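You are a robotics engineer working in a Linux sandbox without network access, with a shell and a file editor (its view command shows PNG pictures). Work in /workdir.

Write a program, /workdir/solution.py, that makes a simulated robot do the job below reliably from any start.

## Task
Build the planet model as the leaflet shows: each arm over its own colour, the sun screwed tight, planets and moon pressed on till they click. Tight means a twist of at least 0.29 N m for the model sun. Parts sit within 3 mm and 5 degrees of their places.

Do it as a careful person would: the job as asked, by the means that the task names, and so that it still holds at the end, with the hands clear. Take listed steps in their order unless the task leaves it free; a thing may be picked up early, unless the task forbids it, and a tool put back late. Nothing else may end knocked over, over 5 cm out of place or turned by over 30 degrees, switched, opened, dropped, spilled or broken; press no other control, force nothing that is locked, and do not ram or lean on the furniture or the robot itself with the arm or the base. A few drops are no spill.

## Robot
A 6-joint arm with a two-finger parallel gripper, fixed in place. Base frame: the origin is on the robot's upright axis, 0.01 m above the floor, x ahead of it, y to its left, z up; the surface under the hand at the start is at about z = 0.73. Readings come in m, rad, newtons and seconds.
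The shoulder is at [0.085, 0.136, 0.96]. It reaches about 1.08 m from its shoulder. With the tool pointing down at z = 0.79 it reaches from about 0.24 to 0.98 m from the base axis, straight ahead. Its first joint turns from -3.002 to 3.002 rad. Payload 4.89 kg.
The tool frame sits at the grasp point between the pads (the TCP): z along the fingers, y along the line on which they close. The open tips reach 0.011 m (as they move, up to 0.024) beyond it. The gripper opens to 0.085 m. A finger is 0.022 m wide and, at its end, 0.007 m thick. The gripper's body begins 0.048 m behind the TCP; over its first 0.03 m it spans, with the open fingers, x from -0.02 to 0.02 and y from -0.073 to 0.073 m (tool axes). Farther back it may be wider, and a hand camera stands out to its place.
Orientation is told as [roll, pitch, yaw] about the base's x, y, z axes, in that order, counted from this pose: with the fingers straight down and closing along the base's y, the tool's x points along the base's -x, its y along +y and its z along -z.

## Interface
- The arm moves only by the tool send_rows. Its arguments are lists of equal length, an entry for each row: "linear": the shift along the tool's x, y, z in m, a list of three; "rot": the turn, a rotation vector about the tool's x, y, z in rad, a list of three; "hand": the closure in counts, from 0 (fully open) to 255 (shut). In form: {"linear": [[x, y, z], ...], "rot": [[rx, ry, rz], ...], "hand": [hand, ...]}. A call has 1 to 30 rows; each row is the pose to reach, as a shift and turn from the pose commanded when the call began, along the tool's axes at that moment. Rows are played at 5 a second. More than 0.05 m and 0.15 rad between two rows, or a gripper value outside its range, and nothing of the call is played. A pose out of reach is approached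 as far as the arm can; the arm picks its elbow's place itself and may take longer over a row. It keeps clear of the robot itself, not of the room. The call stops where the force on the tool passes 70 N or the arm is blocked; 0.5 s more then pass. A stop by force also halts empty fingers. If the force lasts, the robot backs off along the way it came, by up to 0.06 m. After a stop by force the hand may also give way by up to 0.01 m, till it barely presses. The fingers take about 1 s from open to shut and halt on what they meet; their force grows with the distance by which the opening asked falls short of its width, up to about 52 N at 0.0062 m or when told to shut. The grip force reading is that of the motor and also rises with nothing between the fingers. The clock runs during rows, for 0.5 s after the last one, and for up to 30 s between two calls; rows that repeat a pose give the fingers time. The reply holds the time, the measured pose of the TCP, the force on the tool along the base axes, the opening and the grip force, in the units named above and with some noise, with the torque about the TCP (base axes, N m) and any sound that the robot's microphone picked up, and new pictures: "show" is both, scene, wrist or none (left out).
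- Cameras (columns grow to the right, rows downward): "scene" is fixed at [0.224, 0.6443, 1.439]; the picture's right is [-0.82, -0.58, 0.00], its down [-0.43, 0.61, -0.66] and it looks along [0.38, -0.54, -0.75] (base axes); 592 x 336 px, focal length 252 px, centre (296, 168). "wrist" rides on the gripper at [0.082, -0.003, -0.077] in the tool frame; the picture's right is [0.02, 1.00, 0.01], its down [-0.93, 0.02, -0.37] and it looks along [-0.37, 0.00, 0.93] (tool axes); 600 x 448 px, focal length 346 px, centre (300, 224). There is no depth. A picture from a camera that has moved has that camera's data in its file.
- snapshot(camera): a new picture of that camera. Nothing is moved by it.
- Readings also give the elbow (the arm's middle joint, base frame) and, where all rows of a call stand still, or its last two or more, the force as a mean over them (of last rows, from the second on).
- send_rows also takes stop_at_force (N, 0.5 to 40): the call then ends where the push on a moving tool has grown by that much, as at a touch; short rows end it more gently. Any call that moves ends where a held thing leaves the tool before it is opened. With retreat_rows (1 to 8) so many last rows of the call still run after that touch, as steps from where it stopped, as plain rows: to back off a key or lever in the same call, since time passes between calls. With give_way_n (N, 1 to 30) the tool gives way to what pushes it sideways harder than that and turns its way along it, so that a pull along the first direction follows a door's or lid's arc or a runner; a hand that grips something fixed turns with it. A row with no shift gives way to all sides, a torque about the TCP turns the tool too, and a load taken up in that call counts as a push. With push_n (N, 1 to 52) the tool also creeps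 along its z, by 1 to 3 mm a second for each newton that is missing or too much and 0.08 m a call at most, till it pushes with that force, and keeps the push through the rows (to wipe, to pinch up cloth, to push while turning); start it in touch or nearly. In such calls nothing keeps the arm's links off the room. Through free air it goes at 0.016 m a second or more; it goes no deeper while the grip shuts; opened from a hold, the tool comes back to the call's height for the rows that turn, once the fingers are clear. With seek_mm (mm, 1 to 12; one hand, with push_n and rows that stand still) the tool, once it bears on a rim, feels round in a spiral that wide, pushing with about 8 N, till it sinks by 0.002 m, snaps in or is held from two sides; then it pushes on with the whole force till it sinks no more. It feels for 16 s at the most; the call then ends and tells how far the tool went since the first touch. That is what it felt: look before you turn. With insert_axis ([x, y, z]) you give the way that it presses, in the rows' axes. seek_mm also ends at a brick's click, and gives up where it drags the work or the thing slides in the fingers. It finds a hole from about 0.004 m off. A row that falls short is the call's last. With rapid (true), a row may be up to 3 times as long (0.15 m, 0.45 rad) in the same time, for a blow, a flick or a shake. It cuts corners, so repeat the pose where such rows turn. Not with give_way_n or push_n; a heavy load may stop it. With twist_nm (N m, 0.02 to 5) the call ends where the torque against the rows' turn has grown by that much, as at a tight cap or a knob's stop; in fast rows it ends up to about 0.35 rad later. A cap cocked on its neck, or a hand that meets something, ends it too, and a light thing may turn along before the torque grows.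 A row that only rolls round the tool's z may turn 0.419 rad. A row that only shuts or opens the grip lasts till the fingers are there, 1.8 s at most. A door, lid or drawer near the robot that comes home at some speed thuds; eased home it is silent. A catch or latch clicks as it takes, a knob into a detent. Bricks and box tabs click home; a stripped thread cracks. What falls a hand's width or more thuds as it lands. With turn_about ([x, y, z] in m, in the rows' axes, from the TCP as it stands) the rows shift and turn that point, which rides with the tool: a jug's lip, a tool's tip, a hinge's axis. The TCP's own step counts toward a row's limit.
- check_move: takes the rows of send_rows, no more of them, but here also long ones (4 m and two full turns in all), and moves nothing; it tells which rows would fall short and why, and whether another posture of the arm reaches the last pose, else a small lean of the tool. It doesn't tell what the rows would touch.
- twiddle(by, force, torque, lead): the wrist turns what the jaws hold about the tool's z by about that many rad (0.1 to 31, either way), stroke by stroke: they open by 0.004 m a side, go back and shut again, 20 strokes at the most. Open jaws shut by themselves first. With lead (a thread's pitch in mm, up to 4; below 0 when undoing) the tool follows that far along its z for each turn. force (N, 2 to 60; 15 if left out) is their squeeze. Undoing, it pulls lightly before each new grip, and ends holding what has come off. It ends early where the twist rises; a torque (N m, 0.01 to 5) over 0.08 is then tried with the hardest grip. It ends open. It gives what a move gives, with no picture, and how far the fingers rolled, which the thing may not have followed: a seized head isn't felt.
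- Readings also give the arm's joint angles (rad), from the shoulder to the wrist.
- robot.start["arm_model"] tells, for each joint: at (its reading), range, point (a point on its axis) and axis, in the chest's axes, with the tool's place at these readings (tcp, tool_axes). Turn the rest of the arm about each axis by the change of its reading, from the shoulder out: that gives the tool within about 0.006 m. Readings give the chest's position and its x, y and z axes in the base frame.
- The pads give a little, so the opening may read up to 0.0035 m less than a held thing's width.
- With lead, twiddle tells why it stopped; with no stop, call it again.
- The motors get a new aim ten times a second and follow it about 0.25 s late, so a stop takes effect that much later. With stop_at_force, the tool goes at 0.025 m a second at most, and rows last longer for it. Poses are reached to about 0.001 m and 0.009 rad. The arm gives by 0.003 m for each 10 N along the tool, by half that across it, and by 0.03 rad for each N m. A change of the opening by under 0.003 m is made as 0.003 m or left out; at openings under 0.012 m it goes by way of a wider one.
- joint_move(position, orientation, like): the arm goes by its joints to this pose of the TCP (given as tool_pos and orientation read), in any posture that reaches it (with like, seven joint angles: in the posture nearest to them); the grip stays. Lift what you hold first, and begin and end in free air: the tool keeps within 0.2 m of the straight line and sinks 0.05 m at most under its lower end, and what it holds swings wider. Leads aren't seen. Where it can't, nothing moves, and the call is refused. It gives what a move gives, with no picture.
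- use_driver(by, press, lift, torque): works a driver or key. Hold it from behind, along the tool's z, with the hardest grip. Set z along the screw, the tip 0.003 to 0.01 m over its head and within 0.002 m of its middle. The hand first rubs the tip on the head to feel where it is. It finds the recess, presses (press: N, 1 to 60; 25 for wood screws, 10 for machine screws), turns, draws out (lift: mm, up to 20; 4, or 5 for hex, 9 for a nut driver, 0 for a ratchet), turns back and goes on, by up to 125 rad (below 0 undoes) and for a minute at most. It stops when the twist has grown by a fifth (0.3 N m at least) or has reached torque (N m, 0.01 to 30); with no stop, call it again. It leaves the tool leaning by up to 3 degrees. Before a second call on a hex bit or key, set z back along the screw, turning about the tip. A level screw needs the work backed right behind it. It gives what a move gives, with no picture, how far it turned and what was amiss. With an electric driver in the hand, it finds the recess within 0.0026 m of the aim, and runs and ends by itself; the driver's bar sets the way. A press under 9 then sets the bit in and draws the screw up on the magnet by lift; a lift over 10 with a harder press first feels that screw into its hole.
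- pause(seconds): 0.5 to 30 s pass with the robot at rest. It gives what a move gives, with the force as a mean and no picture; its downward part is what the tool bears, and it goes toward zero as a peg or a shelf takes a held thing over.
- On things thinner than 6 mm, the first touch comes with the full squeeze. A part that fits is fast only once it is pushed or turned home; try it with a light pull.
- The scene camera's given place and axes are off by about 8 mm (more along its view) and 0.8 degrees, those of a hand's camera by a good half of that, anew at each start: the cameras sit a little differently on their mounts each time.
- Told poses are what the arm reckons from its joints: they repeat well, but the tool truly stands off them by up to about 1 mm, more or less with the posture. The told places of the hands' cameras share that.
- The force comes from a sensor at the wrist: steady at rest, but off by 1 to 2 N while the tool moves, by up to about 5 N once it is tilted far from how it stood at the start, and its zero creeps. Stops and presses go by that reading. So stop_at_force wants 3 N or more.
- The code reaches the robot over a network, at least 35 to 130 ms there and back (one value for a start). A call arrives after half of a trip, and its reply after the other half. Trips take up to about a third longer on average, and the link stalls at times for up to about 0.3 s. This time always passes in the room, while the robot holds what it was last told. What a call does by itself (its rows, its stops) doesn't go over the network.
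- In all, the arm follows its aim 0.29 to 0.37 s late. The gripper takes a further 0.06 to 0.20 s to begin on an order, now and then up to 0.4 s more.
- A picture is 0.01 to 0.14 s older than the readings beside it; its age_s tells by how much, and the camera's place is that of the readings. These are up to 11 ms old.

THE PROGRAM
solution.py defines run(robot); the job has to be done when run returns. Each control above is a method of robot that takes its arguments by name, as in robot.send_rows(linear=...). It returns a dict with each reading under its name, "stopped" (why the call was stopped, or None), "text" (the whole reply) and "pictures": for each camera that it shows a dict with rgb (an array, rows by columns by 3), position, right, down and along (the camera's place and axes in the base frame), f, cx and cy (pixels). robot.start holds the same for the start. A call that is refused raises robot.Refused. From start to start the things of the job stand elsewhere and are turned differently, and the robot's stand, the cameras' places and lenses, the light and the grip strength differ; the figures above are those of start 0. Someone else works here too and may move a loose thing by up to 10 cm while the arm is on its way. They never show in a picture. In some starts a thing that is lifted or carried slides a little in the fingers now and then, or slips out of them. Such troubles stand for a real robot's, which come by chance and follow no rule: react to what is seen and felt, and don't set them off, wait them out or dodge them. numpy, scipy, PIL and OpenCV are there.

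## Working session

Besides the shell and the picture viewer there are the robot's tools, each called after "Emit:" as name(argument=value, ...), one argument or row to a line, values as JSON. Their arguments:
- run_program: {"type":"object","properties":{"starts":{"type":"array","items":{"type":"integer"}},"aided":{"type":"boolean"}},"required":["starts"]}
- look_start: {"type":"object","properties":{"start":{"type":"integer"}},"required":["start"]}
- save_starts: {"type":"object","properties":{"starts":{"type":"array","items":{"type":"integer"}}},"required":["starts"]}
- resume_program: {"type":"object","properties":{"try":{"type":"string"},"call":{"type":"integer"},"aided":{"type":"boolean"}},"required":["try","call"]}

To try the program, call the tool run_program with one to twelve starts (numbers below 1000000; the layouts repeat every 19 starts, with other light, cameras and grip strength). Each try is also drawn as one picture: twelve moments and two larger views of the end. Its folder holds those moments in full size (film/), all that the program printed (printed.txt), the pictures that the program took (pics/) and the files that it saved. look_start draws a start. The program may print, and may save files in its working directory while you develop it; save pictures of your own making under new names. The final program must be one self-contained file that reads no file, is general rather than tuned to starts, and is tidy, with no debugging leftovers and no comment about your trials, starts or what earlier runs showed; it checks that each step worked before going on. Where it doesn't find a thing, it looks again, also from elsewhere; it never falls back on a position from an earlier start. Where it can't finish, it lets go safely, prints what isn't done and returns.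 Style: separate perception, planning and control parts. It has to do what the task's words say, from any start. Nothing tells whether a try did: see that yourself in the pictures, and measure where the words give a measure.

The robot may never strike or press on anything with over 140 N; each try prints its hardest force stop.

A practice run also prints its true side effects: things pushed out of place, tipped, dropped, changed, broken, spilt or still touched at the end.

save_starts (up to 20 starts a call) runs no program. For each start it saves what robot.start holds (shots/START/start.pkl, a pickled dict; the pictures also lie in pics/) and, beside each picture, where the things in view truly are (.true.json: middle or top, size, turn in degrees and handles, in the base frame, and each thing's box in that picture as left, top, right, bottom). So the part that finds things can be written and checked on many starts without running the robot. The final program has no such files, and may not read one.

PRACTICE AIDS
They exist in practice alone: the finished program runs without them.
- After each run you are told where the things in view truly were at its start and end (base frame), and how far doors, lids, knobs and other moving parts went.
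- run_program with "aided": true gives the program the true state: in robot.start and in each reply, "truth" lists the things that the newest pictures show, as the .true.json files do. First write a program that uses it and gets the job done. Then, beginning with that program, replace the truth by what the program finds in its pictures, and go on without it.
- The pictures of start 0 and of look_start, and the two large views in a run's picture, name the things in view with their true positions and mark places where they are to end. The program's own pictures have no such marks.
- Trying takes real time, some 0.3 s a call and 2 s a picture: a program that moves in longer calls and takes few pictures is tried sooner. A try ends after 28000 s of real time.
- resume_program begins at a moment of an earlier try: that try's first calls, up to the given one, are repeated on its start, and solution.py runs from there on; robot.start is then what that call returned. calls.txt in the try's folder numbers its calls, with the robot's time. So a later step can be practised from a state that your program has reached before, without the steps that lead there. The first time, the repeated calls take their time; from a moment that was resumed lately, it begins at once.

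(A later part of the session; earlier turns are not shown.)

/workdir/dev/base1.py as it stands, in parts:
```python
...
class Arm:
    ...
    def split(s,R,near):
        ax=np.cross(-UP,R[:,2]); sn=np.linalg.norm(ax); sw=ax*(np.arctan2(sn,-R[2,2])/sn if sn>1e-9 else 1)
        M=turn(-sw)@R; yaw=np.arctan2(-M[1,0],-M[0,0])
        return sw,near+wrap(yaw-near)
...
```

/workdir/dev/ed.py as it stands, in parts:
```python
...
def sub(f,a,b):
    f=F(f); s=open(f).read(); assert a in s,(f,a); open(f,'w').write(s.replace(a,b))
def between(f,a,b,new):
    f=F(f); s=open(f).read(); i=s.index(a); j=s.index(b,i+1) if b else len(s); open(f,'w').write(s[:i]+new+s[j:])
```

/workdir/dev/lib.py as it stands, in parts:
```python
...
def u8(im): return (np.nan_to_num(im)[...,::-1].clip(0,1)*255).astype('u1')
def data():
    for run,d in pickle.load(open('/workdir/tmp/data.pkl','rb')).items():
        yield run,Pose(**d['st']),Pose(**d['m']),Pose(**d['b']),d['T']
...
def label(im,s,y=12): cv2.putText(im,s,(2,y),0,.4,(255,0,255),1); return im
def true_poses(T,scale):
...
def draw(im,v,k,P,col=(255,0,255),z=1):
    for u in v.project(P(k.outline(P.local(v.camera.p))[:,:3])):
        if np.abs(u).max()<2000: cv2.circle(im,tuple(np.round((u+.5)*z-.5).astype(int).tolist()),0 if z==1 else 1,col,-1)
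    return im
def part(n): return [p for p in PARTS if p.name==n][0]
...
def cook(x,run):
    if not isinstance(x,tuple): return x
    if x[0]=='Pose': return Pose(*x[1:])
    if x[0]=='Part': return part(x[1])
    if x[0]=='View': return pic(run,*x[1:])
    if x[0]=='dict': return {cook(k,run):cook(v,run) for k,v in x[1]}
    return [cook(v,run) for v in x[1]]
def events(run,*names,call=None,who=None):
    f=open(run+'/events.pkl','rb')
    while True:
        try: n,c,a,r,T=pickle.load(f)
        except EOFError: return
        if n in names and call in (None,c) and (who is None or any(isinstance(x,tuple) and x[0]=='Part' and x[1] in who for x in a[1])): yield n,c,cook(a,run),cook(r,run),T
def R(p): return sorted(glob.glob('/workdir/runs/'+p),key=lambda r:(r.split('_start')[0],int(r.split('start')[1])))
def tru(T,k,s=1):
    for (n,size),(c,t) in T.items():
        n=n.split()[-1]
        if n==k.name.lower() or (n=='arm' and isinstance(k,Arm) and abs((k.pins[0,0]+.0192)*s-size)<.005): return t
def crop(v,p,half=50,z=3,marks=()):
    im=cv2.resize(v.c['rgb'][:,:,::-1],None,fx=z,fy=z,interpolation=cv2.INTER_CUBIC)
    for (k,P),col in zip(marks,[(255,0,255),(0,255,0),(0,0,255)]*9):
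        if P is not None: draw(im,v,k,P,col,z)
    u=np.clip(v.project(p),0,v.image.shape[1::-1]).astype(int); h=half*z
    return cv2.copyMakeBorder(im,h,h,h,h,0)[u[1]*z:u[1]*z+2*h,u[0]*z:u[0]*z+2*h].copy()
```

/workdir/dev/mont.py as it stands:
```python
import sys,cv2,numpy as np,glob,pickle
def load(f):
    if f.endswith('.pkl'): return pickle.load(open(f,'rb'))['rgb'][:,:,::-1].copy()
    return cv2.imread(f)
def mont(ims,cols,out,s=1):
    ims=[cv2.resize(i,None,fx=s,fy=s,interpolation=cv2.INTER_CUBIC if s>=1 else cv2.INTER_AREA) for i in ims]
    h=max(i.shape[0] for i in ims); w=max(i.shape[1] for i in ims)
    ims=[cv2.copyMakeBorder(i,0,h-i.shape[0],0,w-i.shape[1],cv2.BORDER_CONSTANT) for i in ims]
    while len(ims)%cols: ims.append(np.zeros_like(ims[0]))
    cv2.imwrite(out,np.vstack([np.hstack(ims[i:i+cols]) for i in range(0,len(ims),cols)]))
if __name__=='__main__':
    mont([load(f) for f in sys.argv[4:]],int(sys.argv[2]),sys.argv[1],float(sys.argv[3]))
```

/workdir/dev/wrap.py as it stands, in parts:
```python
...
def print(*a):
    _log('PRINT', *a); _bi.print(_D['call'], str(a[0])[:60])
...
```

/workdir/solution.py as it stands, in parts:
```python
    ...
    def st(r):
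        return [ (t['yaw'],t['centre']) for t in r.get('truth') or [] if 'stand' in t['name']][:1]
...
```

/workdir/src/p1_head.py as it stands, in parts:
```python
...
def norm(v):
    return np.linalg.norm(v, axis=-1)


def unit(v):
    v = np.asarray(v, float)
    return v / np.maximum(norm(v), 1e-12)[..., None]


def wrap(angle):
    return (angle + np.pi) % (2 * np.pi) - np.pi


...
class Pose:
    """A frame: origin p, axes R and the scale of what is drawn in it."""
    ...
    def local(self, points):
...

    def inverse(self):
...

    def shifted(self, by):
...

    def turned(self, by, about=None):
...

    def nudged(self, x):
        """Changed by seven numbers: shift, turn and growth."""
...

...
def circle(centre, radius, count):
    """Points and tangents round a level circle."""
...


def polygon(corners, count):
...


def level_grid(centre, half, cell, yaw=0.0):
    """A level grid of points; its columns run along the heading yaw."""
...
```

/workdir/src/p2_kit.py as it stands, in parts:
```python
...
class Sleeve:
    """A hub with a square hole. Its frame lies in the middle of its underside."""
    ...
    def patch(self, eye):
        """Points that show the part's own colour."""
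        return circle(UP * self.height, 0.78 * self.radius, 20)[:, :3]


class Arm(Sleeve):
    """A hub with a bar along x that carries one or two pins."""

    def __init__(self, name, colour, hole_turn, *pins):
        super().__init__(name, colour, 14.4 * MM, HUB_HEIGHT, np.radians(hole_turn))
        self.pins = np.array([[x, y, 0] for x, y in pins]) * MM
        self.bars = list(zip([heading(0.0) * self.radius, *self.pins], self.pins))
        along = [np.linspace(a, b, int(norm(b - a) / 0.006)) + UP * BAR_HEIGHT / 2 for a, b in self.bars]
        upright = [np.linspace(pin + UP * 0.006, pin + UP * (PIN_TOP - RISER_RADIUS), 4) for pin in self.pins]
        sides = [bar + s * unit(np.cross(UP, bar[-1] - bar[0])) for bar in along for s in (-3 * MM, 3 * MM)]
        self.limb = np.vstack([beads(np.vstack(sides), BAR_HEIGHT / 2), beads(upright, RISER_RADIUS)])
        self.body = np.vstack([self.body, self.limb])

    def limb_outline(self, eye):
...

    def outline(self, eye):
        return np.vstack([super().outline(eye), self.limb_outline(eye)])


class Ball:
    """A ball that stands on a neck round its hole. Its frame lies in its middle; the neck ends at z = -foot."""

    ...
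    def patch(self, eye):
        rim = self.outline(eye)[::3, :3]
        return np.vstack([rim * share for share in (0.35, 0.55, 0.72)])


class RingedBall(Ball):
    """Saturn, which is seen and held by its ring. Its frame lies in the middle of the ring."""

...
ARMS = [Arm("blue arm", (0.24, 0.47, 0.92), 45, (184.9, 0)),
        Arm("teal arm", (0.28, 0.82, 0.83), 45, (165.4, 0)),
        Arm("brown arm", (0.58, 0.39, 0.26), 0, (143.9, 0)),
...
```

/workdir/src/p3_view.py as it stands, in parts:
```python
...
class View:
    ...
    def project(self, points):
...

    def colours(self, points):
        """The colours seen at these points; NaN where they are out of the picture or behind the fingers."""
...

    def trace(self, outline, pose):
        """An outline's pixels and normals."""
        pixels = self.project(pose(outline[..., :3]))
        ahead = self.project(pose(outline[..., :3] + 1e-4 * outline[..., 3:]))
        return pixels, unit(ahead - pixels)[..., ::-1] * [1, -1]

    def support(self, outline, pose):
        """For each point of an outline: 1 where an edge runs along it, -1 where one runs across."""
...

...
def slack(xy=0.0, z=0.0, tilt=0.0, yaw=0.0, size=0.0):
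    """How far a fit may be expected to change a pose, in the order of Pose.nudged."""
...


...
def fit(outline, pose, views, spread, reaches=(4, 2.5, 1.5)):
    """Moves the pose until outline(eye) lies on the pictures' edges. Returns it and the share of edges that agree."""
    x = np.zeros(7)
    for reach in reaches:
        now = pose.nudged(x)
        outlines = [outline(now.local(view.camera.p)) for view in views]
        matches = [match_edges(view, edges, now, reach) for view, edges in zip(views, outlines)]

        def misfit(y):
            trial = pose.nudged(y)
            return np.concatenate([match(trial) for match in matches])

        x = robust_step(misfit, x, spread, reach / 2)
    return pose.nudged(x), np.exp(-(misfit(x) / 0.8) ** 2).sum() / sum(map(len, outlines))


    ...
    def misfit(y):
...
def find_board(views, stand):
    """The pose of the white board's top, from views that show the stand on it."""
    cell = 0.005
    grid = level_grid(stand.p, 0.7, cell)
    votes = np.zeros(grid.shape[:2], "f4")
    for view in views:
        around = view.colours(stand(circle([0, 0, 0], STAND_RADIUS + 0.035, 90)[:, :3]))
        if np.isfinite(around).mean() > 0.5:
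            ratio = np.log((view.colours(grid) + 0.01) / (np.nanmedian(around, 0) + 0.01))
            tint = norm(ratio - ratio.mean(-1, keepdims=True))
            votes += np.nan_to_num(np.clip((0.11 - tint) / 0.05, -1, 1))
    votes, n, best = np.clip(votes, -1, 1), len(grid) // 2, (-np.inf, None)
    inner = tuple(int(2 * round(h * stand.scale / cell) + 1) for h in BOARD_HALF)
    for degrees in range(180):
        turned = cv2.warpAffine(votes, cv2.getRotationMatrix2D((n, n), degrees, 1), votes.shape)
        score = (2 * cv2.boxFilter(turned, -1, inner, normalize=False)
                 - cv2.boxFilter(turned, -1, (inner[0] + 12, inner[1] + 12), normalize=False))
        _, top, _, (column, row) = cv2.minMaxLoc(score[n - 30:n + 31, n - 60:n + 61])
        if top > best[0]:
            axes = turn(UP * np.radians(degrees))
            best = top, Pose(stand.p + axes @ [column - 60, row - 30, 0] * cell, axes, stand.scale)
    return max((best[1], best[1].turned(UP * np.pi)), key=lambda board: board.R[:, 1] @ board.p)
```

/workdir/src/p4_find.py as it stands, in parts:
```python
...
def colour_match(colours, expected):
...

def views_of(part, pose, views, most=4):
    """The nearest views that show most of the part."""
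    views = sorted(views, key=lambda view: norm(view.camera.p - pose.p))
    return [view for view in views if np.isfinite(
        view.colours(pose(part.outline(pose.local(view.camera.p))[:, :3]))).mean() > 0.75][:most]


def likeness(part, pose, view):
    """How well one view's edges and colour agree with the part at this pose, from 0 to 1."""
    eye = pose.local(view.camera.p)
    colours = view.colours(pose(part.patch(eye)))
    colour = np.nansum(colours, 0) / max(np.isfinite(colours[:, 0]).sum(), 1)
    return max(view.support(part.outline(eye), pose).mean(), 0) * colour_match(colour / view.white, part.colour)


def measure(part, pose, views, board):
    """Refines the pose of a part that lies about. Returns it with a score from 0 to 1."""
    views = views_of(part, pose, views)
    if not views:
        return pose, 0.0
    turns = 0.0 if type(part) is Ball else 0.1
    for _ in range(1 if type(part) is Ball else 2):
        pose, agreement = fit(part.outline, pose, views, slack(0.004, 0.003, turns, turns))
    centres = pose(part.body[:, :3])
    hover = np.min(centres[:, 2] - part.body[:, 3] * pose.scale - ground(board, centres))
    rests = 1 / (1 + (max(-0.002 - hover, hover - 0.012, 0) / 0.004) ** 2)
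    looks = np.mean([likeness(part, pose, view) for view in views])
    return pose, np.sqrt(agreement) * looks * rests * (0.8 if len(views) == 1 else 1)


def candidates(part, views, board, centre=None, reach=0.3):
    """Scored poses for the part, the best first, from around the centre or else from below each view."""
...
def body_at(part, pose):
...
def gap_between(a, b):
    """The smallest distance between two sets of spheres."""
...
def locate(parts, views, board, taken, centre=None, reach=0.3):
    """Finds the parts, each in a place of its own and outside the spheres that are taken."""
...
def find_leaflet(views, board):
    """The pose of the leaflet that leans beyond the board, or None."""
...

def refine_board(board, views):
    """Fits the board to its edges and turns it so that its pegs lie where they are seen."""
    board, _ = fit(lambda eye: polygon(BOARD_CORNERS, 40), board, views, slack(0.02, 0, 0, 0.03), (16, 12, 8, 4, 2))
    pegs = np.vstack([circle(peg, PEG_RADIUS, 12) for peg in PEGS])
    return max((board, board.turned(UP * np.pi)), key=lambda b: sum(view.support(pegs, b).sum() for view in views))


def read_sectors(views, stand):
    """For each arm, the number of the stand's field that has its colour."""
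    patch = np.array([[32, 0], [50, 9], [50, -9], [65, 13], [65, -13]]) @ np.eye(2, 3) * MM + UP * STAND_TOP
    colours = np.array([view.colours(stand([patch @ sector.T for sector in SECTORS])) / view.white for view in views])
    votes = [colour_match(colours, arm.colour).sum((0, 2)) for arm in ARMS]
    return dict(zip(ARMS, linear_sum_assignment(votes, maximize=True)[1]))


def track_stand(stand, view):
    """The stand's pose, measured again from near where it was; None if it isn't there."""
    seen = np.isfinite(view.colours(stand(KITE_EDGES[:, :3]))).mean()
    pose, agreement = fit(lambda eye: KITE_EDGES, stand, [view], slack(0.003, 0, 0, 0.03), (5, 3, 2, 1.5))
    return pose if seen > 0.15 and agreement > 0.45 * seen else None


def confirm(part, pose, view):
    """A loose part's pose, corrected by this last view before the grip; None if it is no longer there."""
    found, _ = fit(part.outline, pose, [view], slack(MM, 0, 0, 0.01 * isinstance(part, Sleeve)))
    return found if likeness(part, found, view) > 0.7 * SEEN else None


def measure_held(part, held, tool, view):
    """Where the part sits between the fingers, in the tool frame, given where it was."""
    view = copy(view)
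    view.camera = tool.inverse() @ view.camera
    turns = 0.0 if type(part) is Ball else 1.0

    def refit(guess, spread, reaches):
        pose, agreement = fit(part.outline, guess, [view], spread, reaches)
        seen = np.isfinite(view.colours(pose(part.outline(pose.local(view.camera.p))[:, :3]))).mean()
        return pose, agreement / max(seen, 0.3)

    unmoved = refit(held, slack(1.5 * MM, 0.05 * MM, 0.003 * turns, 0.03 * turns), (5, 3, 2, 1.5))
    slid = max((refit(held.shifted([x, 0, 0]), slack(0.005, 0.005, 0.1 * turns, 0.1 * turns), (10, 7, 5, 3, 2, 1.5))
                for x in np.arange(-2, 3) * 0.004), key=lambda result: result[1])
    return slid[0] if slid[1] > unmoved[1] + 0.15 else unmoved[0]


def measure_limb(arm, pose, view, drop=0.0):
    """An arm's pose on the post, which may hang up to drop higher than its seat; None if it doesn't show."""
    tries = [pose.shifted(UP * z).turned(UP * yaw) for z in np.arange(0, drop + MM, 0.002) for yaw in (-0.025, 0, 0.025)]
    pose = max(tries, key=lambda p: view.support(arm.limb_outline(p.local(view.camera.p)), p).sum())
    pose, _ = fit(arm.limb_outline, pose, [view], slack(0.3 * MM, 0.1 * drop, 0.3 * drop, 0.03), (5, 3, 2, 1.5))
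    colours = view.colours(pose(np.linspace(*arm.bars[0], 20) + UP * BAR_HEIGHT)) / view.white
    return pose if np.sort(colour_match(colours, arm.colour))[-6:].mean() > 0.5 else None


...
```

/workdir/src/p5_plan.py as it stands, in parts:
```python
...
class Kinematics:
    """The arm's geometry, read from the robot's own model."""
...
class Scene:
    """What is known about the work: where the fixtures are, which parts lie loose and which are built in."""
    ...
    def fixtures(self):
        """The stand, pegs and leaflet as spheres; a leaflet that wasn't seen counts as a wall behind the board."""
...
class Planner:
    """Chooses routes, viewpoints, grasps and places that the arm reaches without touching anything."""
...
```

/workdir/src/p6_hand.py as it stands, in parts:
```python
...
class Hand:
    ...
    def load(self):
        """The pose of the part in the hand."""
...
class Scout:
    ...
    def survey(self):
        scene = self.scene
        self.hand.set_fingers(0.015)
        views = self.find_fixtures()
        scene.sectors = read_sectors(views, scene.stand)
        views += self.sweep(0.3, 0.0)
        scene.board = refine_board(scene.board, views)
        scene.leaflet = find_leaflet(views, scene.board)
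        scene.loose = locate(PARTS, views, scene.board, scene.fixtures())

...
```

View /workdir/tmp/m.png

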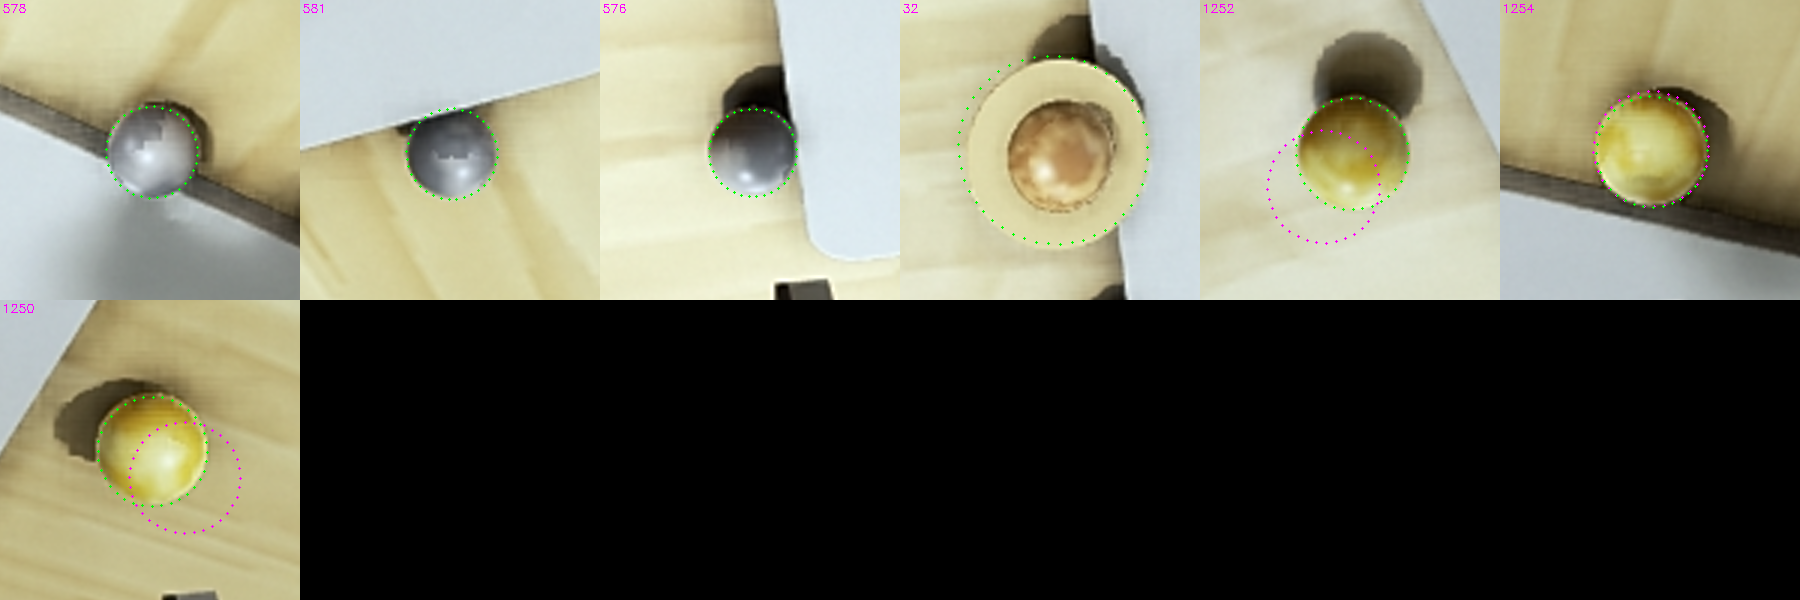

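```bash
cd /workdir/dev && cat > t_board2.py <<'E'
from lib import *
def first(run):
    j=json.load(open(run+'/pics/000_scene.json')); 
    return j
ims=[]
seen=set()
for run in R('02[01]*')[::-1]:
    s=run.split('start')[1]
    if s in seen: continue
    seen.add(s)
    n,c,a,r,T=next(events(run,'calibrate')); st=r[0]
    n,c,a,b,T=next(events(run,'refine_board')); b0,V=a
    print(run[-11:],b0.p*1000,b.p*1000,np.degrees(b.yaw),'stand in board',b.local(st.p)*1000)
    g=level_grid(st.p,(.65,.35),.003,b.yaw)
    im=u8(np.nanmedian([v.colours(g) for v in V[:7]],0))
    for B,col in((b0,(0,255,0)),(b,(255,0,255))):
        q=(B(BOARD_CORNERS)-st.p)@b.R/.003+[g.shape[1]/2,g.shape[0]/2,0]; cv2.polylines(im,[q[:,:2].astype('i4')],True,col,1)
    ims.append(label(im,run[-11:]))
print(first(run))
mont(ims,4,'/workdir/tmp/m.png')
E
python t_board2.py; python - <<'E'
from lib import *
print(np.array([[*b.local(st.p)[:2]*1000,np.degrees(wrap(b.yaw)),*b.p[:2]*1000] for run,st,m,b,T in data()]).round(0)[:24].tolist())
E
```

```text
/021_start9 [744.1067  26.3415 742.0166] [753.8643  18.3378 742.0166] -88.38843554853304 stand in board [-143.132   -82.4556    0.    ]
/021_start2 [659.1078 215.3668 747.1512] [659.9231 229.4049 747.1512] -90.2680690828533 stand in board [-27.3289   4.2739   0.    ]
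/021_start0 [713.0654 245.1682 738.6482] [711.5039 254.0875 738.6482] -90.14974822817489 stand in board [-10.9957 -28.4397   0.    ]
020_start15 [693.842  223.239  743.8491] [695.606  216.6301 743.8491] -90.79094857394433 stand in board [ -7.0095 -83.4463   0.    ]
020_start14 [ 560.1169 -465.0756  750.5079] [ 564.8289 -463.8081  750.5079] -141.21644133174235 stand in board [  64.8713 -111.7173    0.    ]
/020_start8 [662.2712  96.8962 756.4116] [662.7814  99.6625 756.4116] -92.22590528949965 stand in board [ 13.0925 -30.8104   0.    ]
/020_start5 [711.5138 156.7657 756.8014] [712.7452 158.5223 756.8014] -96.13784420666401 stand in board [-33.4604   3.9175   0.    ]
/020_start4 [ 731.4588 -301.9323  748.4734] [ 734.0946 -300.2286  748.4734] -131.4597834511316 stand in board [  7.0541 -94.9228   0.    ]
/020_start3 [707.1004 213.8897 744.6672] [703.348  212.7286 744.6672] -83.39477102639397 stand in board [   4.9629 -100.3206    0.    ]
/020_start1 [ 674.7485 -358.14    739.9743] [ 675.7311 -354.5633  739.9743] -137.21439220993312 stand in board [-17.3917 -76.749    0.    ]
{'position': [0.224, 0.6443, 1.439], 'right': [-0.818, -0.5752, 0.0], 'down': [-0.4309, 0.6129, -0.6623], 'along': [0.3809, -0.5418, -0.7492], 'f': 252.4, 'cx': 296.0, 'cy': 168.0, 'age_s': 0.024}
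[[16.0, 79.0, 43.0, 678.0, -355.0], [-41.0, 82.0, 92.0, 748.0, 199.0], [62.0, 99.0, 87.0, 684.0, 133.0], [-65.0, 110.0, 39.0, 564.0, -462.0], [5.0, 82.0, 90.0, 694.0, 220.0], [78.0, 5.0, 94.0, 711.0, 224.0], [26.0, -5.0, 90.0, 659.0, 230.0], [26.0, 95.0, 91.0, 695.0, 203.0], [-5.0, 99.0, 97.0, 702.0, 213.0], [-10.0, 94.0, 49.0, 736.0, -297.0], [30.0, -0.0, 84.0, 717.0, 161.0], [64.0, -25.0, 134.0, 479.0, 518.0], [-15.0, 30.0, 88.0, 662.0, 102.0]]
```

View /workdir/tmp/m.png

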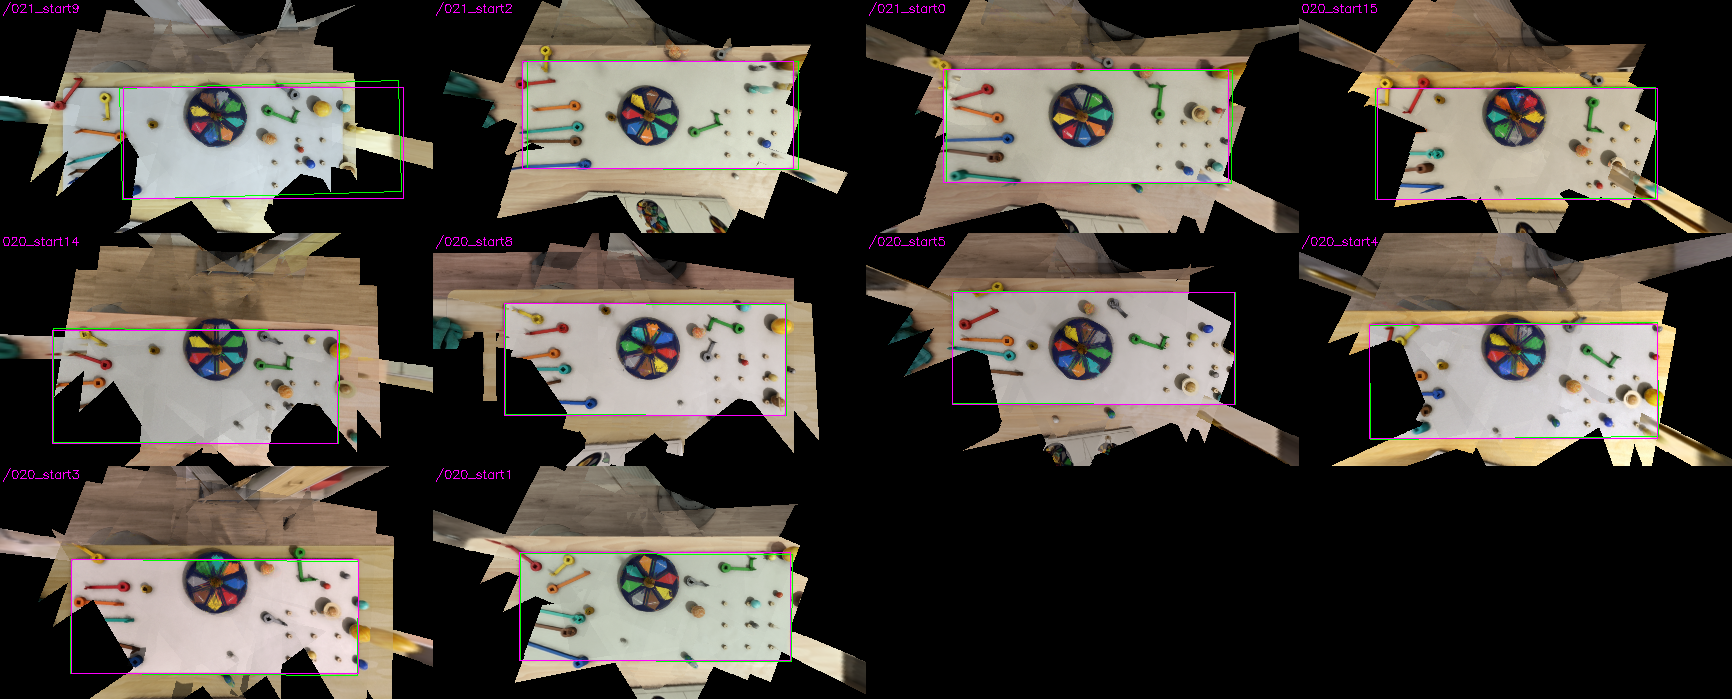

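```bash
cd /workdir/dev && cat >> lib.py <<'E'
def state(run,call):
    f=open(run+'/states.pkl','rb'); best=None
    while True:
        try: x=pickle.load(f)
        except EOFError: break
        if x[0]<=call: best=x
    st=cook(best[2],run); sc=Scene(); sc.__dict__.update(st['scene']); kin=Kinematics.__new__(Kinematics); kin.__dict__.update(st['kin'])
    return sc,Planner(sc,kin)
def fp(x): return x and '<%.1f %.1f %.1f y%.1f t%.1f>' % (*x.p * 1000, np.degrees(x.yaw), np.degrees(x.tilt))
E
cat > t_st.py <<'E'
from lib import *
run=R(sys.argv[1])[0]; call=int(sys.argv[2]); sc,pl=state(run,call)
print(' '.join(k.name+fp(p) for k,p in sc.loose.items()))
V=[a[1] for n,c,a,r,T in events(run,'refresh') if c<=call][-1]
ims=[]
for v in V:
    im=v.c['rgb'][:,:,::-1].copy()
    for k,p in sc.loose.items(): draw(im,v,k,p)
    ims.append(im)
mont(ims,len(ims),'/workdir/tmp/m.png')
E
python t_st.py 021_start2 145; grep "locate\|identify" ../runs/021_start2/log.txt | awk '$1>104' | sed 's/(v[0-9 v]*)//' | cut -c1-250
```

```text
Neptune<743.2 -88.2 760.1 y0.0 t0.0> Mars<538.8 -213.1 748.4 y0.0 t0.0> Uranus<583.3 -48.2 760.3 y0.0 t0.0> Venus<574.0 -129.1 757.8 y0.0 t0.0> Saturn<634.5 -219.6 758.9 y-0.0 t1.1> sun<509.1 -136.5 767.9 y0.0 t0.0> red arm<570.0 635.9 746.6 y-96.5 t1.0> Earth<839.7 -202.7 750.1 y0.0 t0.0> Jupiter<477.0 181.4 757.3 y0.0 t0.0> Mercury<521.3 -53.9 756.0 y0.0 t0.0> orange arm<634.4 474.6 747.3 y84.7 t0.5> grey arm<477.8 42.0 738.6 y-123.7 t1.1> brown arm<739.1 470.9 746.4 y89.6 t1.0> moon<844.7 -6.7 746.3 y0.0 t0.0> green arm<711.5 121.1 746.5 y-108.8 t0.7> yellow arm<470.7 567.0 742.7 y-6.0 t8.7> sleeve<684.1 390.2 747.1 y71.5 t0.8>
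 112  250.5 locate (()  <659.9 229.4 747.2 y-90.3 t0.0> [730] [0.7262 0.4267 0.7588] 0.15) -> {}  
 112  250.5 identify ( brown arm ) -> None  0.00
 118  263.2 locate ((brown arm)  <659.9 229.4 747.2 y-90.3 t0.0> [664] [0.4778 0.042  0.7502] 0.15) -> {}  
 138  301.8 locate ((brown arm)  <659.9 229.4 747.2 y-90.3 t0.0> [664]) -> {brown arm:<739.0 464.5 749.0 y92.7 t1.2>}  
 145  316.9 locate (()  <659.9 229.4 747.2 y-90.3 t0.0> [730] [0.739  0.4645 0.7588] 0.15) -> {}  
 145  316.9 identify ( brown arm ) -> None  0.60
 151  332.7 locate (()  <659.9 229.4 747.2 y-90.3 t0.0> [730] [0.7382 0.465  0.7588] 0.15) -> {}  
 151  332.7 identify ( brown arm ) -> None  0.51
 160  359.6 locate (()  <659.9 229.4 747.2 y-90.3 t0.0> [730] [0.7386 0.465  0.7588] 0.15) -> {}  
 160  359.6 identify ( brown arm ) -> None  0.58
 168  379.8 locate (()  <659.9 229.4 747.2 y-90.3 t0.0> [730] [0.7382 0.4649 0.7588] 0.15) -> {}  
 168  379.8 identify ( brown arm ) -> None  0.69
 174  397.7 locate ((grey arm)  <659.9 229.4 747.2 y-90.3 t0.0> [696] [0.7382 0.465  0.7588] 0.15) -> {}  
 174  397.7 identify ( brown arm ) -> None  0.69
```

View /workdir/tmp/m.png

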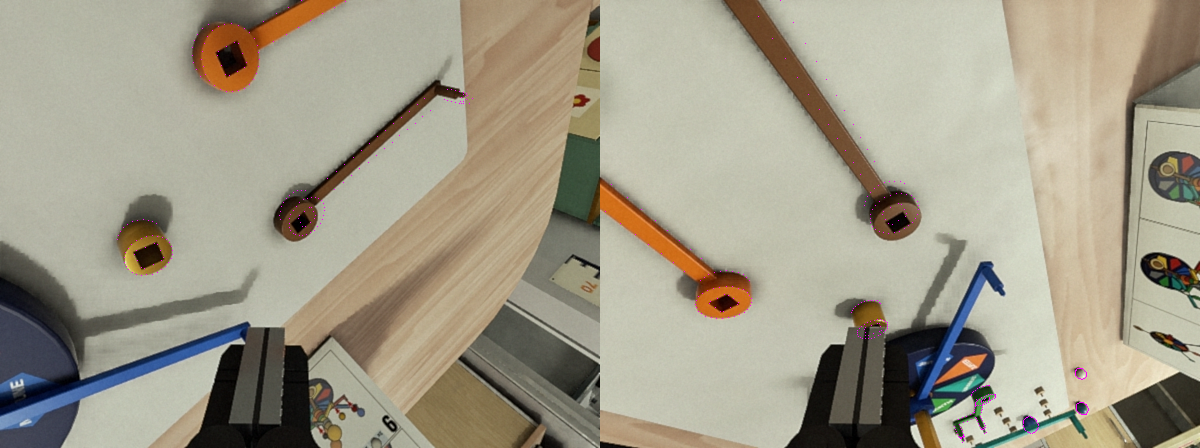

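```bash
cd /workdir/dev && cat > t_col.py <<'E'
from lib import *
seen=set()
for run in R('02[01]*')[::-1]:
    s=run.split('start')[1]
    if s in seen: continue
    seen.add(s)
    n,c,(V0,st),sec,T=next(events(run,'read_sectors'))
    n,c,a,r,T=next(events(run,'locate')); _,V,b,*_=a
    TP=true_poses([t for c,t in T.values()],b.scale); out=[]
    for k in PARTS:
        if k not in TP: out.append('   -    '); continue
        P,sc=measure(k,TP[k],V,b)
        cs=[np.nanmean(v.colours(P(k.patch(P.local(v.camera.p)))),0)/v.white for v in views_of(k,P,V)]
        m=[colour_match(c,k.colour) for c in cs]
        out.append('%2.0f/%2.0f%s%d '%(100*sc,100*np.mean(m) if m else 0,' ' if k in r and norm(r[k].p-P.p)<.008 and (not isinstance(k,Arm) or abs(wrap(r[k].yaw-P.yaw))<.1) else '!',len(cs)))
        if k.name=='teal arm':
            patch = np.array([[32, 0], [50, 9], [50, -9], [65, 13], [65, -13]]) @ np.eye(2, 3) * MM + UP * STAND_TOP
            e=np.round(cs,2).tolist()[:0],np.nanmedian([v.colours(st(patch@SECTORS[sec[k]].T))/v.white for v in V0],(0,1)).round(2),np.round(np.median(cs,0),2)
    print('%2s'%s,''.join(out),e[1],e[2])
E
python t_col.py
```

```text
 9  0/ 0!0 59/94 1 48/97 1 63/96 3 68/94 2 61/99 4 69/97 4 53/91 4 66/87 4 76/95 4 68/98 4 11/98!1 70/98 3 79/99 3    -    19/94 1 17/91 4 34/96 1 78/95 4  [0.29 0.82 0.76] [0.21 0.81 0.82]
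 2 59/88 3 70/99 2 69/97 2 54/87 4 67/95 3 53/86 4 63/95 3 60/99 2 59/84 4    -    63/89 4 69/95 2 66/96 4 84/98 3    -       -    72/97 3 63/90 3 77/95 2  [0.43 0.92 0.89] [0.24 0.76 0.77]
 0 36/59 2 56/95 3 35/63 3 56/87 4 63/97 4 52/91 4 56/97 3 50/89 4 59/93 4 70/90 2 54/89 4 67/94 4 77/98 3 78/98 4    -    57/91 3 70/96 3 68/94 4 79/96 4  [0.37 0.87 0.81] [0.27 0.8  0.77]
15 40/82 1  0/ 0!0 47/85 1 56/96 1 63/92 4 45/89 4 59/90 3 53/88 4 66/97 4 83/98 2 68/98 4 58/75 3 49/74 3 64/93 1 39/96!4 42/86!1 74/95 4 40/77!1 70/98 3  [0.28 0.91 0.91] nan
14 45/96 2 51/99 1 57/94 1 27/56!1 63/89 3 50/94 4 67/97 3 62/98 4 73/97 4    -    66/91 3 59/93 3 65/87 2 60/92 1    -       -       -    46/88!1 62/96 1  [0.3  0.87 0.89] [0.26 0.79 0.78]
 8  0/ 0!0 59/88 1 48/93 1 49/82 1 69/95 4 57/95 4 52/84 4 55/97 4 69/92 4 75/99 4 64/97 4 12/76!2 68/94 4 83/98 2 34/99!4 35/80!2 67/96 4 59/97!1 77/97 4  [0.28 0.81 0.83] [0.17 0.75 0.75]
 5 63/99 1 53/96 1 44/77 1 55/76 2 67/99 4 56/92 4 56/82 4 60/93!4 60/83 4 72/97 2 64/96 4 58/80 2  0/ 0!0 80/94 4 32/82 4 68/92 3 73/91 4 76/94 2 66/90 1  [0.3  0.86 0.91] [0.21 0.72 0.72]
 4 22/37!1 55/79 2 38/63 2 24/56!1 69/97 2 51/96 4 48/97 4 59/99 4 56/94 4 45/89 1 38/79 4 65/80 2 69/97 1 71/94 2 31/97 4 59/97 3 52/89!2 70/91 2 75/98 3  [0.3  0.86 0.93] [0.39 0.82 0.87]
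 3 53/91 1  2/91!1  0/ 0!0 57/91 1 61/94 4 47/77 4 51/80 4 60/94 4 70/90 4 62/95 4 65/98 4 66/95 3 61/93 4 67/97 3 36/97 4 64/93 4 46/94 2 61/88 3 84/98 4  [0.22 0.75 0.73] [0.2  0.78 0.74]
 1 41/78 2  0/ 0!0 55/96 1 55/89 4 67/90 3 51/93 4 68/94 4 61/95 4 61/87 4    -    61/91 4 72/98 1 71/95 4 62/93 2    -       -       -    77/97 4 71/85 3  [0.25 0.58 0.56] nan
```

```bash
cd /workdir && cat dev/ed.py && python - <<'E'
import sys; sys.path.insert(0,'dev')
from ed import *
# kit: features
sub(2,'''        return circle(UP * self.height, 0.78 * self.radius, 20)[:, :3]

''','''        return circle(UP * self.height, 0.78 * self.radius, 20)[:, :3]

    def features(self, eye):
        """Outlines, each with its patch, all of which have to show."""
        return [(Sleeve.outline(self, eye), self.patch(eye))]

''')
sub(2,'''        return np.vstack([super().outline(eye), self.limb_outline(eye)])
''','''        return np.vstack([super().outline(eye), self.limb_outline(eye)])

    def features(self, eye):
        return super().features(eye) + [(self.limb_outline(eye), self.spine)]
''')
sub(2,'''        along = [np.linspace(a, b,''','''        self.spine = np.linspace(*self.bars[0], 20) + UP * BAR_HEIGHT
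        along = [np.linspace(a, b,''')
sub(2,'''        return np.vstack([rim * share for share in (0.35, 0.55, 0.72)])
''','''        return np.vstack([rim * share for share in (0.35, 0.55, 0.72)])

    def features(self, eye):
        return [(self.outline(eye), self.patch(eye))]
''')
sub(3,'''    def trace(self, outline, pose):''','''    def shows(self, outline, pose):
        """Which points of an outline are in sight."""
        return np.isfinite(self.colours(pose(outline[:, :3]))[:, 0])

    def trace(self, outline, pose):''')
sub(3,'''    return pose.nudged(x), np.exp(-(misfit(x) / 0.8) ** 2).sum() / sum(map(len, outlines))''',
'''    shown = sum(max(view.shows(edges, now).sum(), 0.3 * len(edges)) for view, edges in zip(views, outlines))
    return pose.nudged(x), np.exp(-(misfit(x) / 0.8) ** 2).sum() / shown''')
between(4,'def views_of(','def measure(','''def views_of(part, pose, views, most=4):
    """The nearest views that show most of the part or, of an arm, its hub and some of its bar."""
    def shown(view):
        features = part.features(pose.local(view.camera.p))
        return all(view.shows(outline, pose).mean() > share for (outline, _), share in zip(features, (0.75, 0.1)))

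    return list(islice(filter(shown, sorted(views, key=lambda view: norm(view.camera.p - pose.p))), most))


def likeness(part, pose, view):
    """How well one view's edges and colours agree with the part at this pose, from 0 to 1."""
    scores = []
    for outline, patch in part.features(pose.local(view.camera.p)):
        edges = view.support(outline, pose).sum() / max(view.shows(outline, pose).sum(), 5)
        colour = np.nansum(view.colours(pose(patch)), 0) / max(view.shows(patch, pose).sum(), 1)
        scores.append(max(edges, 0) * colour_match(colour / view.white, part.colour))
    return np.prod(scores) ** (1 / len(scores))


''')
between(4,'def refine_board(','def read_sectors(','''def refine_board(board, views):
    """Fits the board to its edges, slid and turned so that its ends and its pegs lie where they are seen."""
    def fitted(pose):
        return fit(lambda eye: edges, pose, views, slack(0.02, 0, 0, 0.03), (16, 12, 8, 4, 2))[0]

    edges = polygon(BOARD_CORNERS, 40)
    marks = np.vstack([edges[edges[:, 3] == 0]] + [circle(peg, PEG_RADIUS, 12) for peg in PEGS])
    slides = np.outer(np.arange(-250, 251) * MM, np.eye(6)[0])
    board, best = fitted(board), (-np.inf, None)
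    for pose in (board, board.turned(UP * np.pi)):
        scores = sum(view.support(marks + slides[:, None], pose).sum(1) for view in views)
        if scores.max() > best[0]:
            best = scores.max(), pose @ Pose(slides[scores.argmax(), :3])
    return fitted(best[1])


''')
between(4,'def track_stand(','def confirm(','''def track_stand(stand, view):
    """The stand's pose, measured again from near where it was; None if it isn't there."""
    pose, agreement = fit(lambda eye: KITE_EDGES, stand, [view], slack(0.003, 0, 0, 0.03), (5, 3, 2, 1.5))
    return pose if agreement > 0.45 else None


''')
between(4,'def measure_held(','def measure_limb(','''def measure_held(part, pose, tool, view, carried):
    """The pose of the part between the fingers. If it was carried, it may have slid down the pads or swung."""
    across = tool.R[:, 1]
    ahead = unit(np.cross(across, UP))
    pads = Pose(pose.p, np.column_stack([ahead, across, np.cross(ahead, across)]))
    view = copy(view)
    view.camera = pads.inverse() @ view.camera
    shifts, turns = ([0.3, 0.3, 5], [0.005, 0.1, 0.05]) if carried else ([1.5, 1, 0], [0.02, 0.01, 0.03])
    spread = np.array([*np.multiply(shifts, MM), *np.multiply(turns, type(part) is not Ball), 0.03])
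    best, least = fit(part.outline, pads.inverse() @ pose, [view], spread, (5, 3, 2, 1.5))
    least += 0.1
    for sunk, swung in product((0, 0.003, 0.006) * carried, (-spread[4], spread[4])):
        guess = (pads.inverse() @ pose).shifted(-UP * sunk).turned([0, swung, 0])
        other, agreement = fit(part.outline, guess, [view], spread, (10, 7, 5, 3, 2, 1.5))
        if agreement > least:
            best, least = other, agreement
    return pads @ Pose(best.p, best.R, pose.scale)


''')
sub(4,"view.colours(pose(np.linspace(*arm.bars[0], 20) + UP * BAR_HEIGHT))","view.colours(pose(arm.spine))")
sub(3,"score[n - 30:n + 31, n - 60:n + 61]","score[n - 30:n + 31, n - 24:n + 25]")
sub(3,"[column - 60, row - 30, 0]","[column - 24, row - 30, 0]")
E
cd dev; cat > t_surv.py <<'E'
from lib import *
seen=set()
for run in R(sys.argv[1])[::-1]:
    s=run.split('start')[1]
    if s in seen: continue
    seen.add(s)
    n,c,(b0,V),b1,T=next(events(run,'refine_board')); t0=time.time(); b=refine_board(b0,V); t1=time.time()
    n,c,a,r,T=next(events(run,'calibrate')); sc=Scene(); sc.stand=r[0]; sc.board=b; sc.leaflet=find_leaflet(V,b)
    n,c,a,r,T=next(events(run,'locate')); t2=time.time()
    r=locate(PARTS,V,b,sc.fixtures()); t3=time.time()
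    TP=true_poses([t for c,t in T.values()],b.scale); out=[]
    for k in PARTS:
        P=TP.get(k)
        out.append('%2.0f%s '%(100*measure(k,r[k],V,b)[1] if k in r else 0,'?' if P is None else ' ' if k in r and norm(r[k].p-P.p)<.009 and (not isinstance(k,Arm) or abs(wrap(r[k].yaw-P.yaw))<.1) else '!'))
    print('%2s'%s,''.join(out),'%.0f %.0f'%(norm(b.p-b1.p)*1000,np.degrees(wrap(b.yaw-b1.yaw))),sc.leaflet is not None,'%.1f %.1f'%(t1-t0,t3-t2),flush=True)
E
python t_surv.py '02[01]*'
```

```text
import glob
def F(n): return glob.glob(f'/workdir/src/p{n}*.py')[0] if isinstance(n,int) else n
def sub(f,a,b):
    f=F(f); s=open(f).read(); assert a in s,(f,a); open(f,'w').write(s.replace(a,b))
def between(f,a,b,new):
    f=F(f); s=open(f).read(); i=s.index(a); j=s.index(b,i+1) if b else len(s); open(f,'w').write(s[:i]+new+s[j:])
 9  0! 58   0! 72  69  62  74  44  66  77  65   0! 71  79  51? 52  57  52  78   181 0 True 0.6 15.7
 2 66  76  72  65  68  63  60  53  58  69? 62  81  65  83  54? 57? 71  64  78   0 0 True 0.6 16.2
 0 61  60  41  60  65  51  65  42  59  71  52  67  78  84  47? 56  69  67  80   0 -0 True 0.6 16.1
15 61   0! 56  64  69  55  66  53  74  80  69  57  51  65   0! 47! 74  45! 70   0 -0 True 0.7 15.8
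14 57  50  68   0! 70  58  64  57  73  78? 65  62  65  60  38? 33? 70?  0! 64   0 0 True 0.6 15.6
 8 60  77  41  74  66  56  66  58  69  79  65   0! 68  83  39! 20! 68  58! 77   0 -0 True 0.6 15.6
 5 63  77  49  66  66  60  52   0! 65  78  64  64   0! 80  31  68  74  76  66   0 0 True 0.7 16.1
 4 28  59  49   0! 67  58  60  60  63  50  41  65  67  70  34  59   0! 70  75   0 -0 True 0.6 17.3
 3 73   0!  0! 56  68  48  47  58  70  70  62  67  72  72  36  65  62  62  83   0 0 True 0.7 16.0
 1 80  80  67  61  64  62  68  61  61  74? 62  72  70  71   0? 69? 66? 78  70   0 0 True 0.6 16.8
```

```bash
cd /workdir/dev && cat > t_loc.py <<'E'
from lib import *
ims=[]
for spec in sys.argv[1:]:
    rn,call,name=spec.split(':'); k=part(name); run=R(rn)[0]
    n,c,a,r,T=next(events(run,'locate',call=int(call) if call else None))
    parts,V,board,taken,*area=a; t=tru(T,k,board.scale); print(spec,t and (t['centre'],t['yaw'],t['tilt']))
    C=candidates(k,V,board,*area); P=true_poses([t],board.scale)[k]
    for p,s in C[:2]+[measure(k,P,V,board)]:
        print('  ',fp(p),'%.2f gap %.4f'%(s,gap_between(body_at(k,p),taken)),['%.2f'%likeness(k,p,v) for v in views_of(k,p,V)],[o.name for o in r if o is not k and gap_between(body_at(k,p),body_at(o,r[o]))<-.005])
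    vs=sorted([v for v in V if (abs(v.project(P.p)-v.middle)<v.middle).all()],key=lambda v:norm(v.camera.p-P.p))
    for v in (vs*2)[:2]: ims.append(label(crop(v,P.p,60,2,[(k,C[0][0] if C else None),(k,P)]),spec[-16:]+' %d'%v.call))
mont(ims,6,'/workdir/tmp/m.png')
E
python t_loc.py "020_start15::teal arm" "020_start14::orange arm" "020_start4::orange arm" "020_start3::teal arm" "020_start3::brown arm" "020_start5::grey arm" 020_start5::Uranus 020_start4::Venus 020_start8::Saturn 020_start14::Earth 020_start15::moon 020_start8::Mercury
```

```text
020_start15::teal arm ([0.728, 0.526, 0.757], 89.0, 0)
   <679.0 753.8 742.4 y-41.8 t3.0> 0.03 gap 0.2575 ['0.10'] []
   <680.9 756.8 733.4 y-42.7 t8.3> 0.03 gap 0.2587 ['0.09'] []
   <727.8 452.3 742.8 y88.5 t1.0> 0.40 gap 0.1525 ['0.68'] []
020_start14::orange arm ([0.82, -0.245, 0.764], 35.0, 0)
   <890.7 -286.2 750.7 y-154.9 t1.7> 0.42 gap 0.2138 ['0.48', '0.46'] ['brown arm']
   <726.6 -247.5 750.8 y57.6 t0.3> 0.27 gap 0.2255 ['0.27', '0.35', '0.28', '0.38'] ['red arm']
   <775.2 -276.8 750.9 y35.4 t0.5> 0.61 gap 0.2557 ['0.52', '0.87'] []
020_start4::orange arm ([0.937, -0.046, 0.762], 47.0, 0)
   <942.5 29.6 748.1 y152.2 t0.7> 0.33 gap 0.2771 ['0.47', '0.35'] ['red arm']
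   <946.2 28.8 747.1 y152.8 t8.1> 0.19 gap 0.2746 ['0.33', '0.34'] ['red arm']
   <899.2 -88.1 746.8 y46.9 t1.9> 0.30 gap 0.1818 ['0.53'] []
020_start3::teal arm ([0.676, 0.546, 0.759], -83.0, 0)
   <683.1 761.0 745.1 y84.5 t3.9> 0.12 gap 0.3116 ['0.28'] []
   <687.5 763.9 734.9 y84.4 t5.1> 0.12 gap 0.3101 ['0.28'] []
   <667.1 625.0 743.2 y-80.3 t6.4> 0.03 gap 0.1843 ['0.82'] []
020_start3::brown arm ([0.749, 0.525, 0.759], -71.0, 0)
   <721.7 592.1 744.5 y-64.9 t5.3> 0.13 gap 0.1258 ['0.57'] []
   <602.0 398.6 744.9 y95.7 t11.4> 0.09 gap 0.0974 ['0.18', '0.08', '0.21', '0.20'] ['sleeve', 'red arm']
   <727.7 588.1 742.8 y-70.6 t0.8> 0.66 gap 0.1348 ['0.86'] []
020_start5::grey arm ([0.589, 0.095, 0.771], -50.0, 0)
   <575.8 111.1 756.4 y-59.2 t1.5> 0.21 gap 0.0622 ['0.29', '0.24', '0.36', '0.27'] []
   <575.8 111.0 756.4 y-59.0 t1.1> 0.21 gap 0.0622 ['0.26', '0.22', '0.35', '0.28'] []
   <576.1 110.9 756.5 y-49.9 t0.2> 0.50 gap 0.0618 ['0.55', '0.60', '0.65', '0.48'] []
020_start5::Uranus ([0.82, -0.235, 0.77], 124.0, 0)
   <900.5 83.6 760.2 y0.0 t0.0> 0.23 gap 0.0250 ['0.43', '0.30'] ['Earth']
   <761.7 399.7 771.2 y0.0 t0.0> 0.22 gap 0.1111 ['0.31', '0.30'] ['teal arm']
   <820.0 -235.0 771.0 y124.0 t0.0> 0.00 gap 0.0119 [] []
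020_start4::Venus ([0.582, -0.69, 0.759], -66.0, 0)
   <540.0 -597.7 760.3 y0.0 t0.0> 0.31 gap 0.0023 ['0.57', '0.40'] ['Saturn']
   <540.4 -591.8 767.5 y0.0 t0.0> 0.27 gap 0.0105 ['0.51', '0.34'] ['Saturn']
   <582.4 -690.8 759.5 y-66.0 t0.0> 0.59 gap 0.0132 ['0.69', '0.71'] []
020_start8::Saturn ([0.765, -0.289, 0.772], 5.0, 43)
   <767.1 -272.5 787.1 y-0.5 t14.2> 0.23 gap 0.0019 ['0.35', '0.37'] []
   <570.8 -46.6 773.1 y-7.5 t34.8> 0.15 gap 0.0375 ['0.25', '0.45', '0.27', '0.19'] ['Jupiter']
   <762.3 -288.3 771.9 y4.8 t9.8> 0.12 gap 0.0046 ['0.26', '0.19'] []
020_start14::Earth ([0.728, -0.624, 0.752], -151.0, 90)
   <817.2 -382.7 759.2 y0.0 t0.0> 0.31 gap 0.1523 ['0.42', '0.50', '0.38'] ['teal arm']
   <286.0 -884.6 755.0 y0.0 t0.0> 0.29 gap 0.1016 ['0.49', '0.41'] ['Uranus']
   <728.2 -623.2 752.0 y-151.0 t0.0> 0.46 gap 0.0093 ['0.66'] []
020_start15::moon ([0.832, 0.271, 0.751], 57.0, 0)
   <768.3 -204.2 752.9 y0.0 t0.0> 0.44 gap 0.0512 ['0.74'] ['Mercury']
   <835.2 270.3 750.4 y0.0 t0.0> 0.19 gap 0.0508 ['0.38', '0.39', '0.00', '0.46'] []
   <832.4 271.6 751.9 y57.0 t0.0> 0.39 gap 0.0538 ['0.46', '0.61', '0.34', '0.47'] []
020_start8::Mercury ([0.68, -0.343, 0.757], -157.0, 122)
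   <679.3 -342.9 755.3 y0.0 t0.0> 0.36 gap 0.0703 ['0.53', '0.41'] ['moon']
   <785.2 -7.8 763.8 y0.0 t0.0> 0.26 gap 0.0839 ['0.00', '0.47', '0.67', '0.35'] []
   <679.3 -343.0 755.1 y-157.0 t0.0> 0.35 gap 0.0703 ['0.53', '0.39'] ['moon']
```

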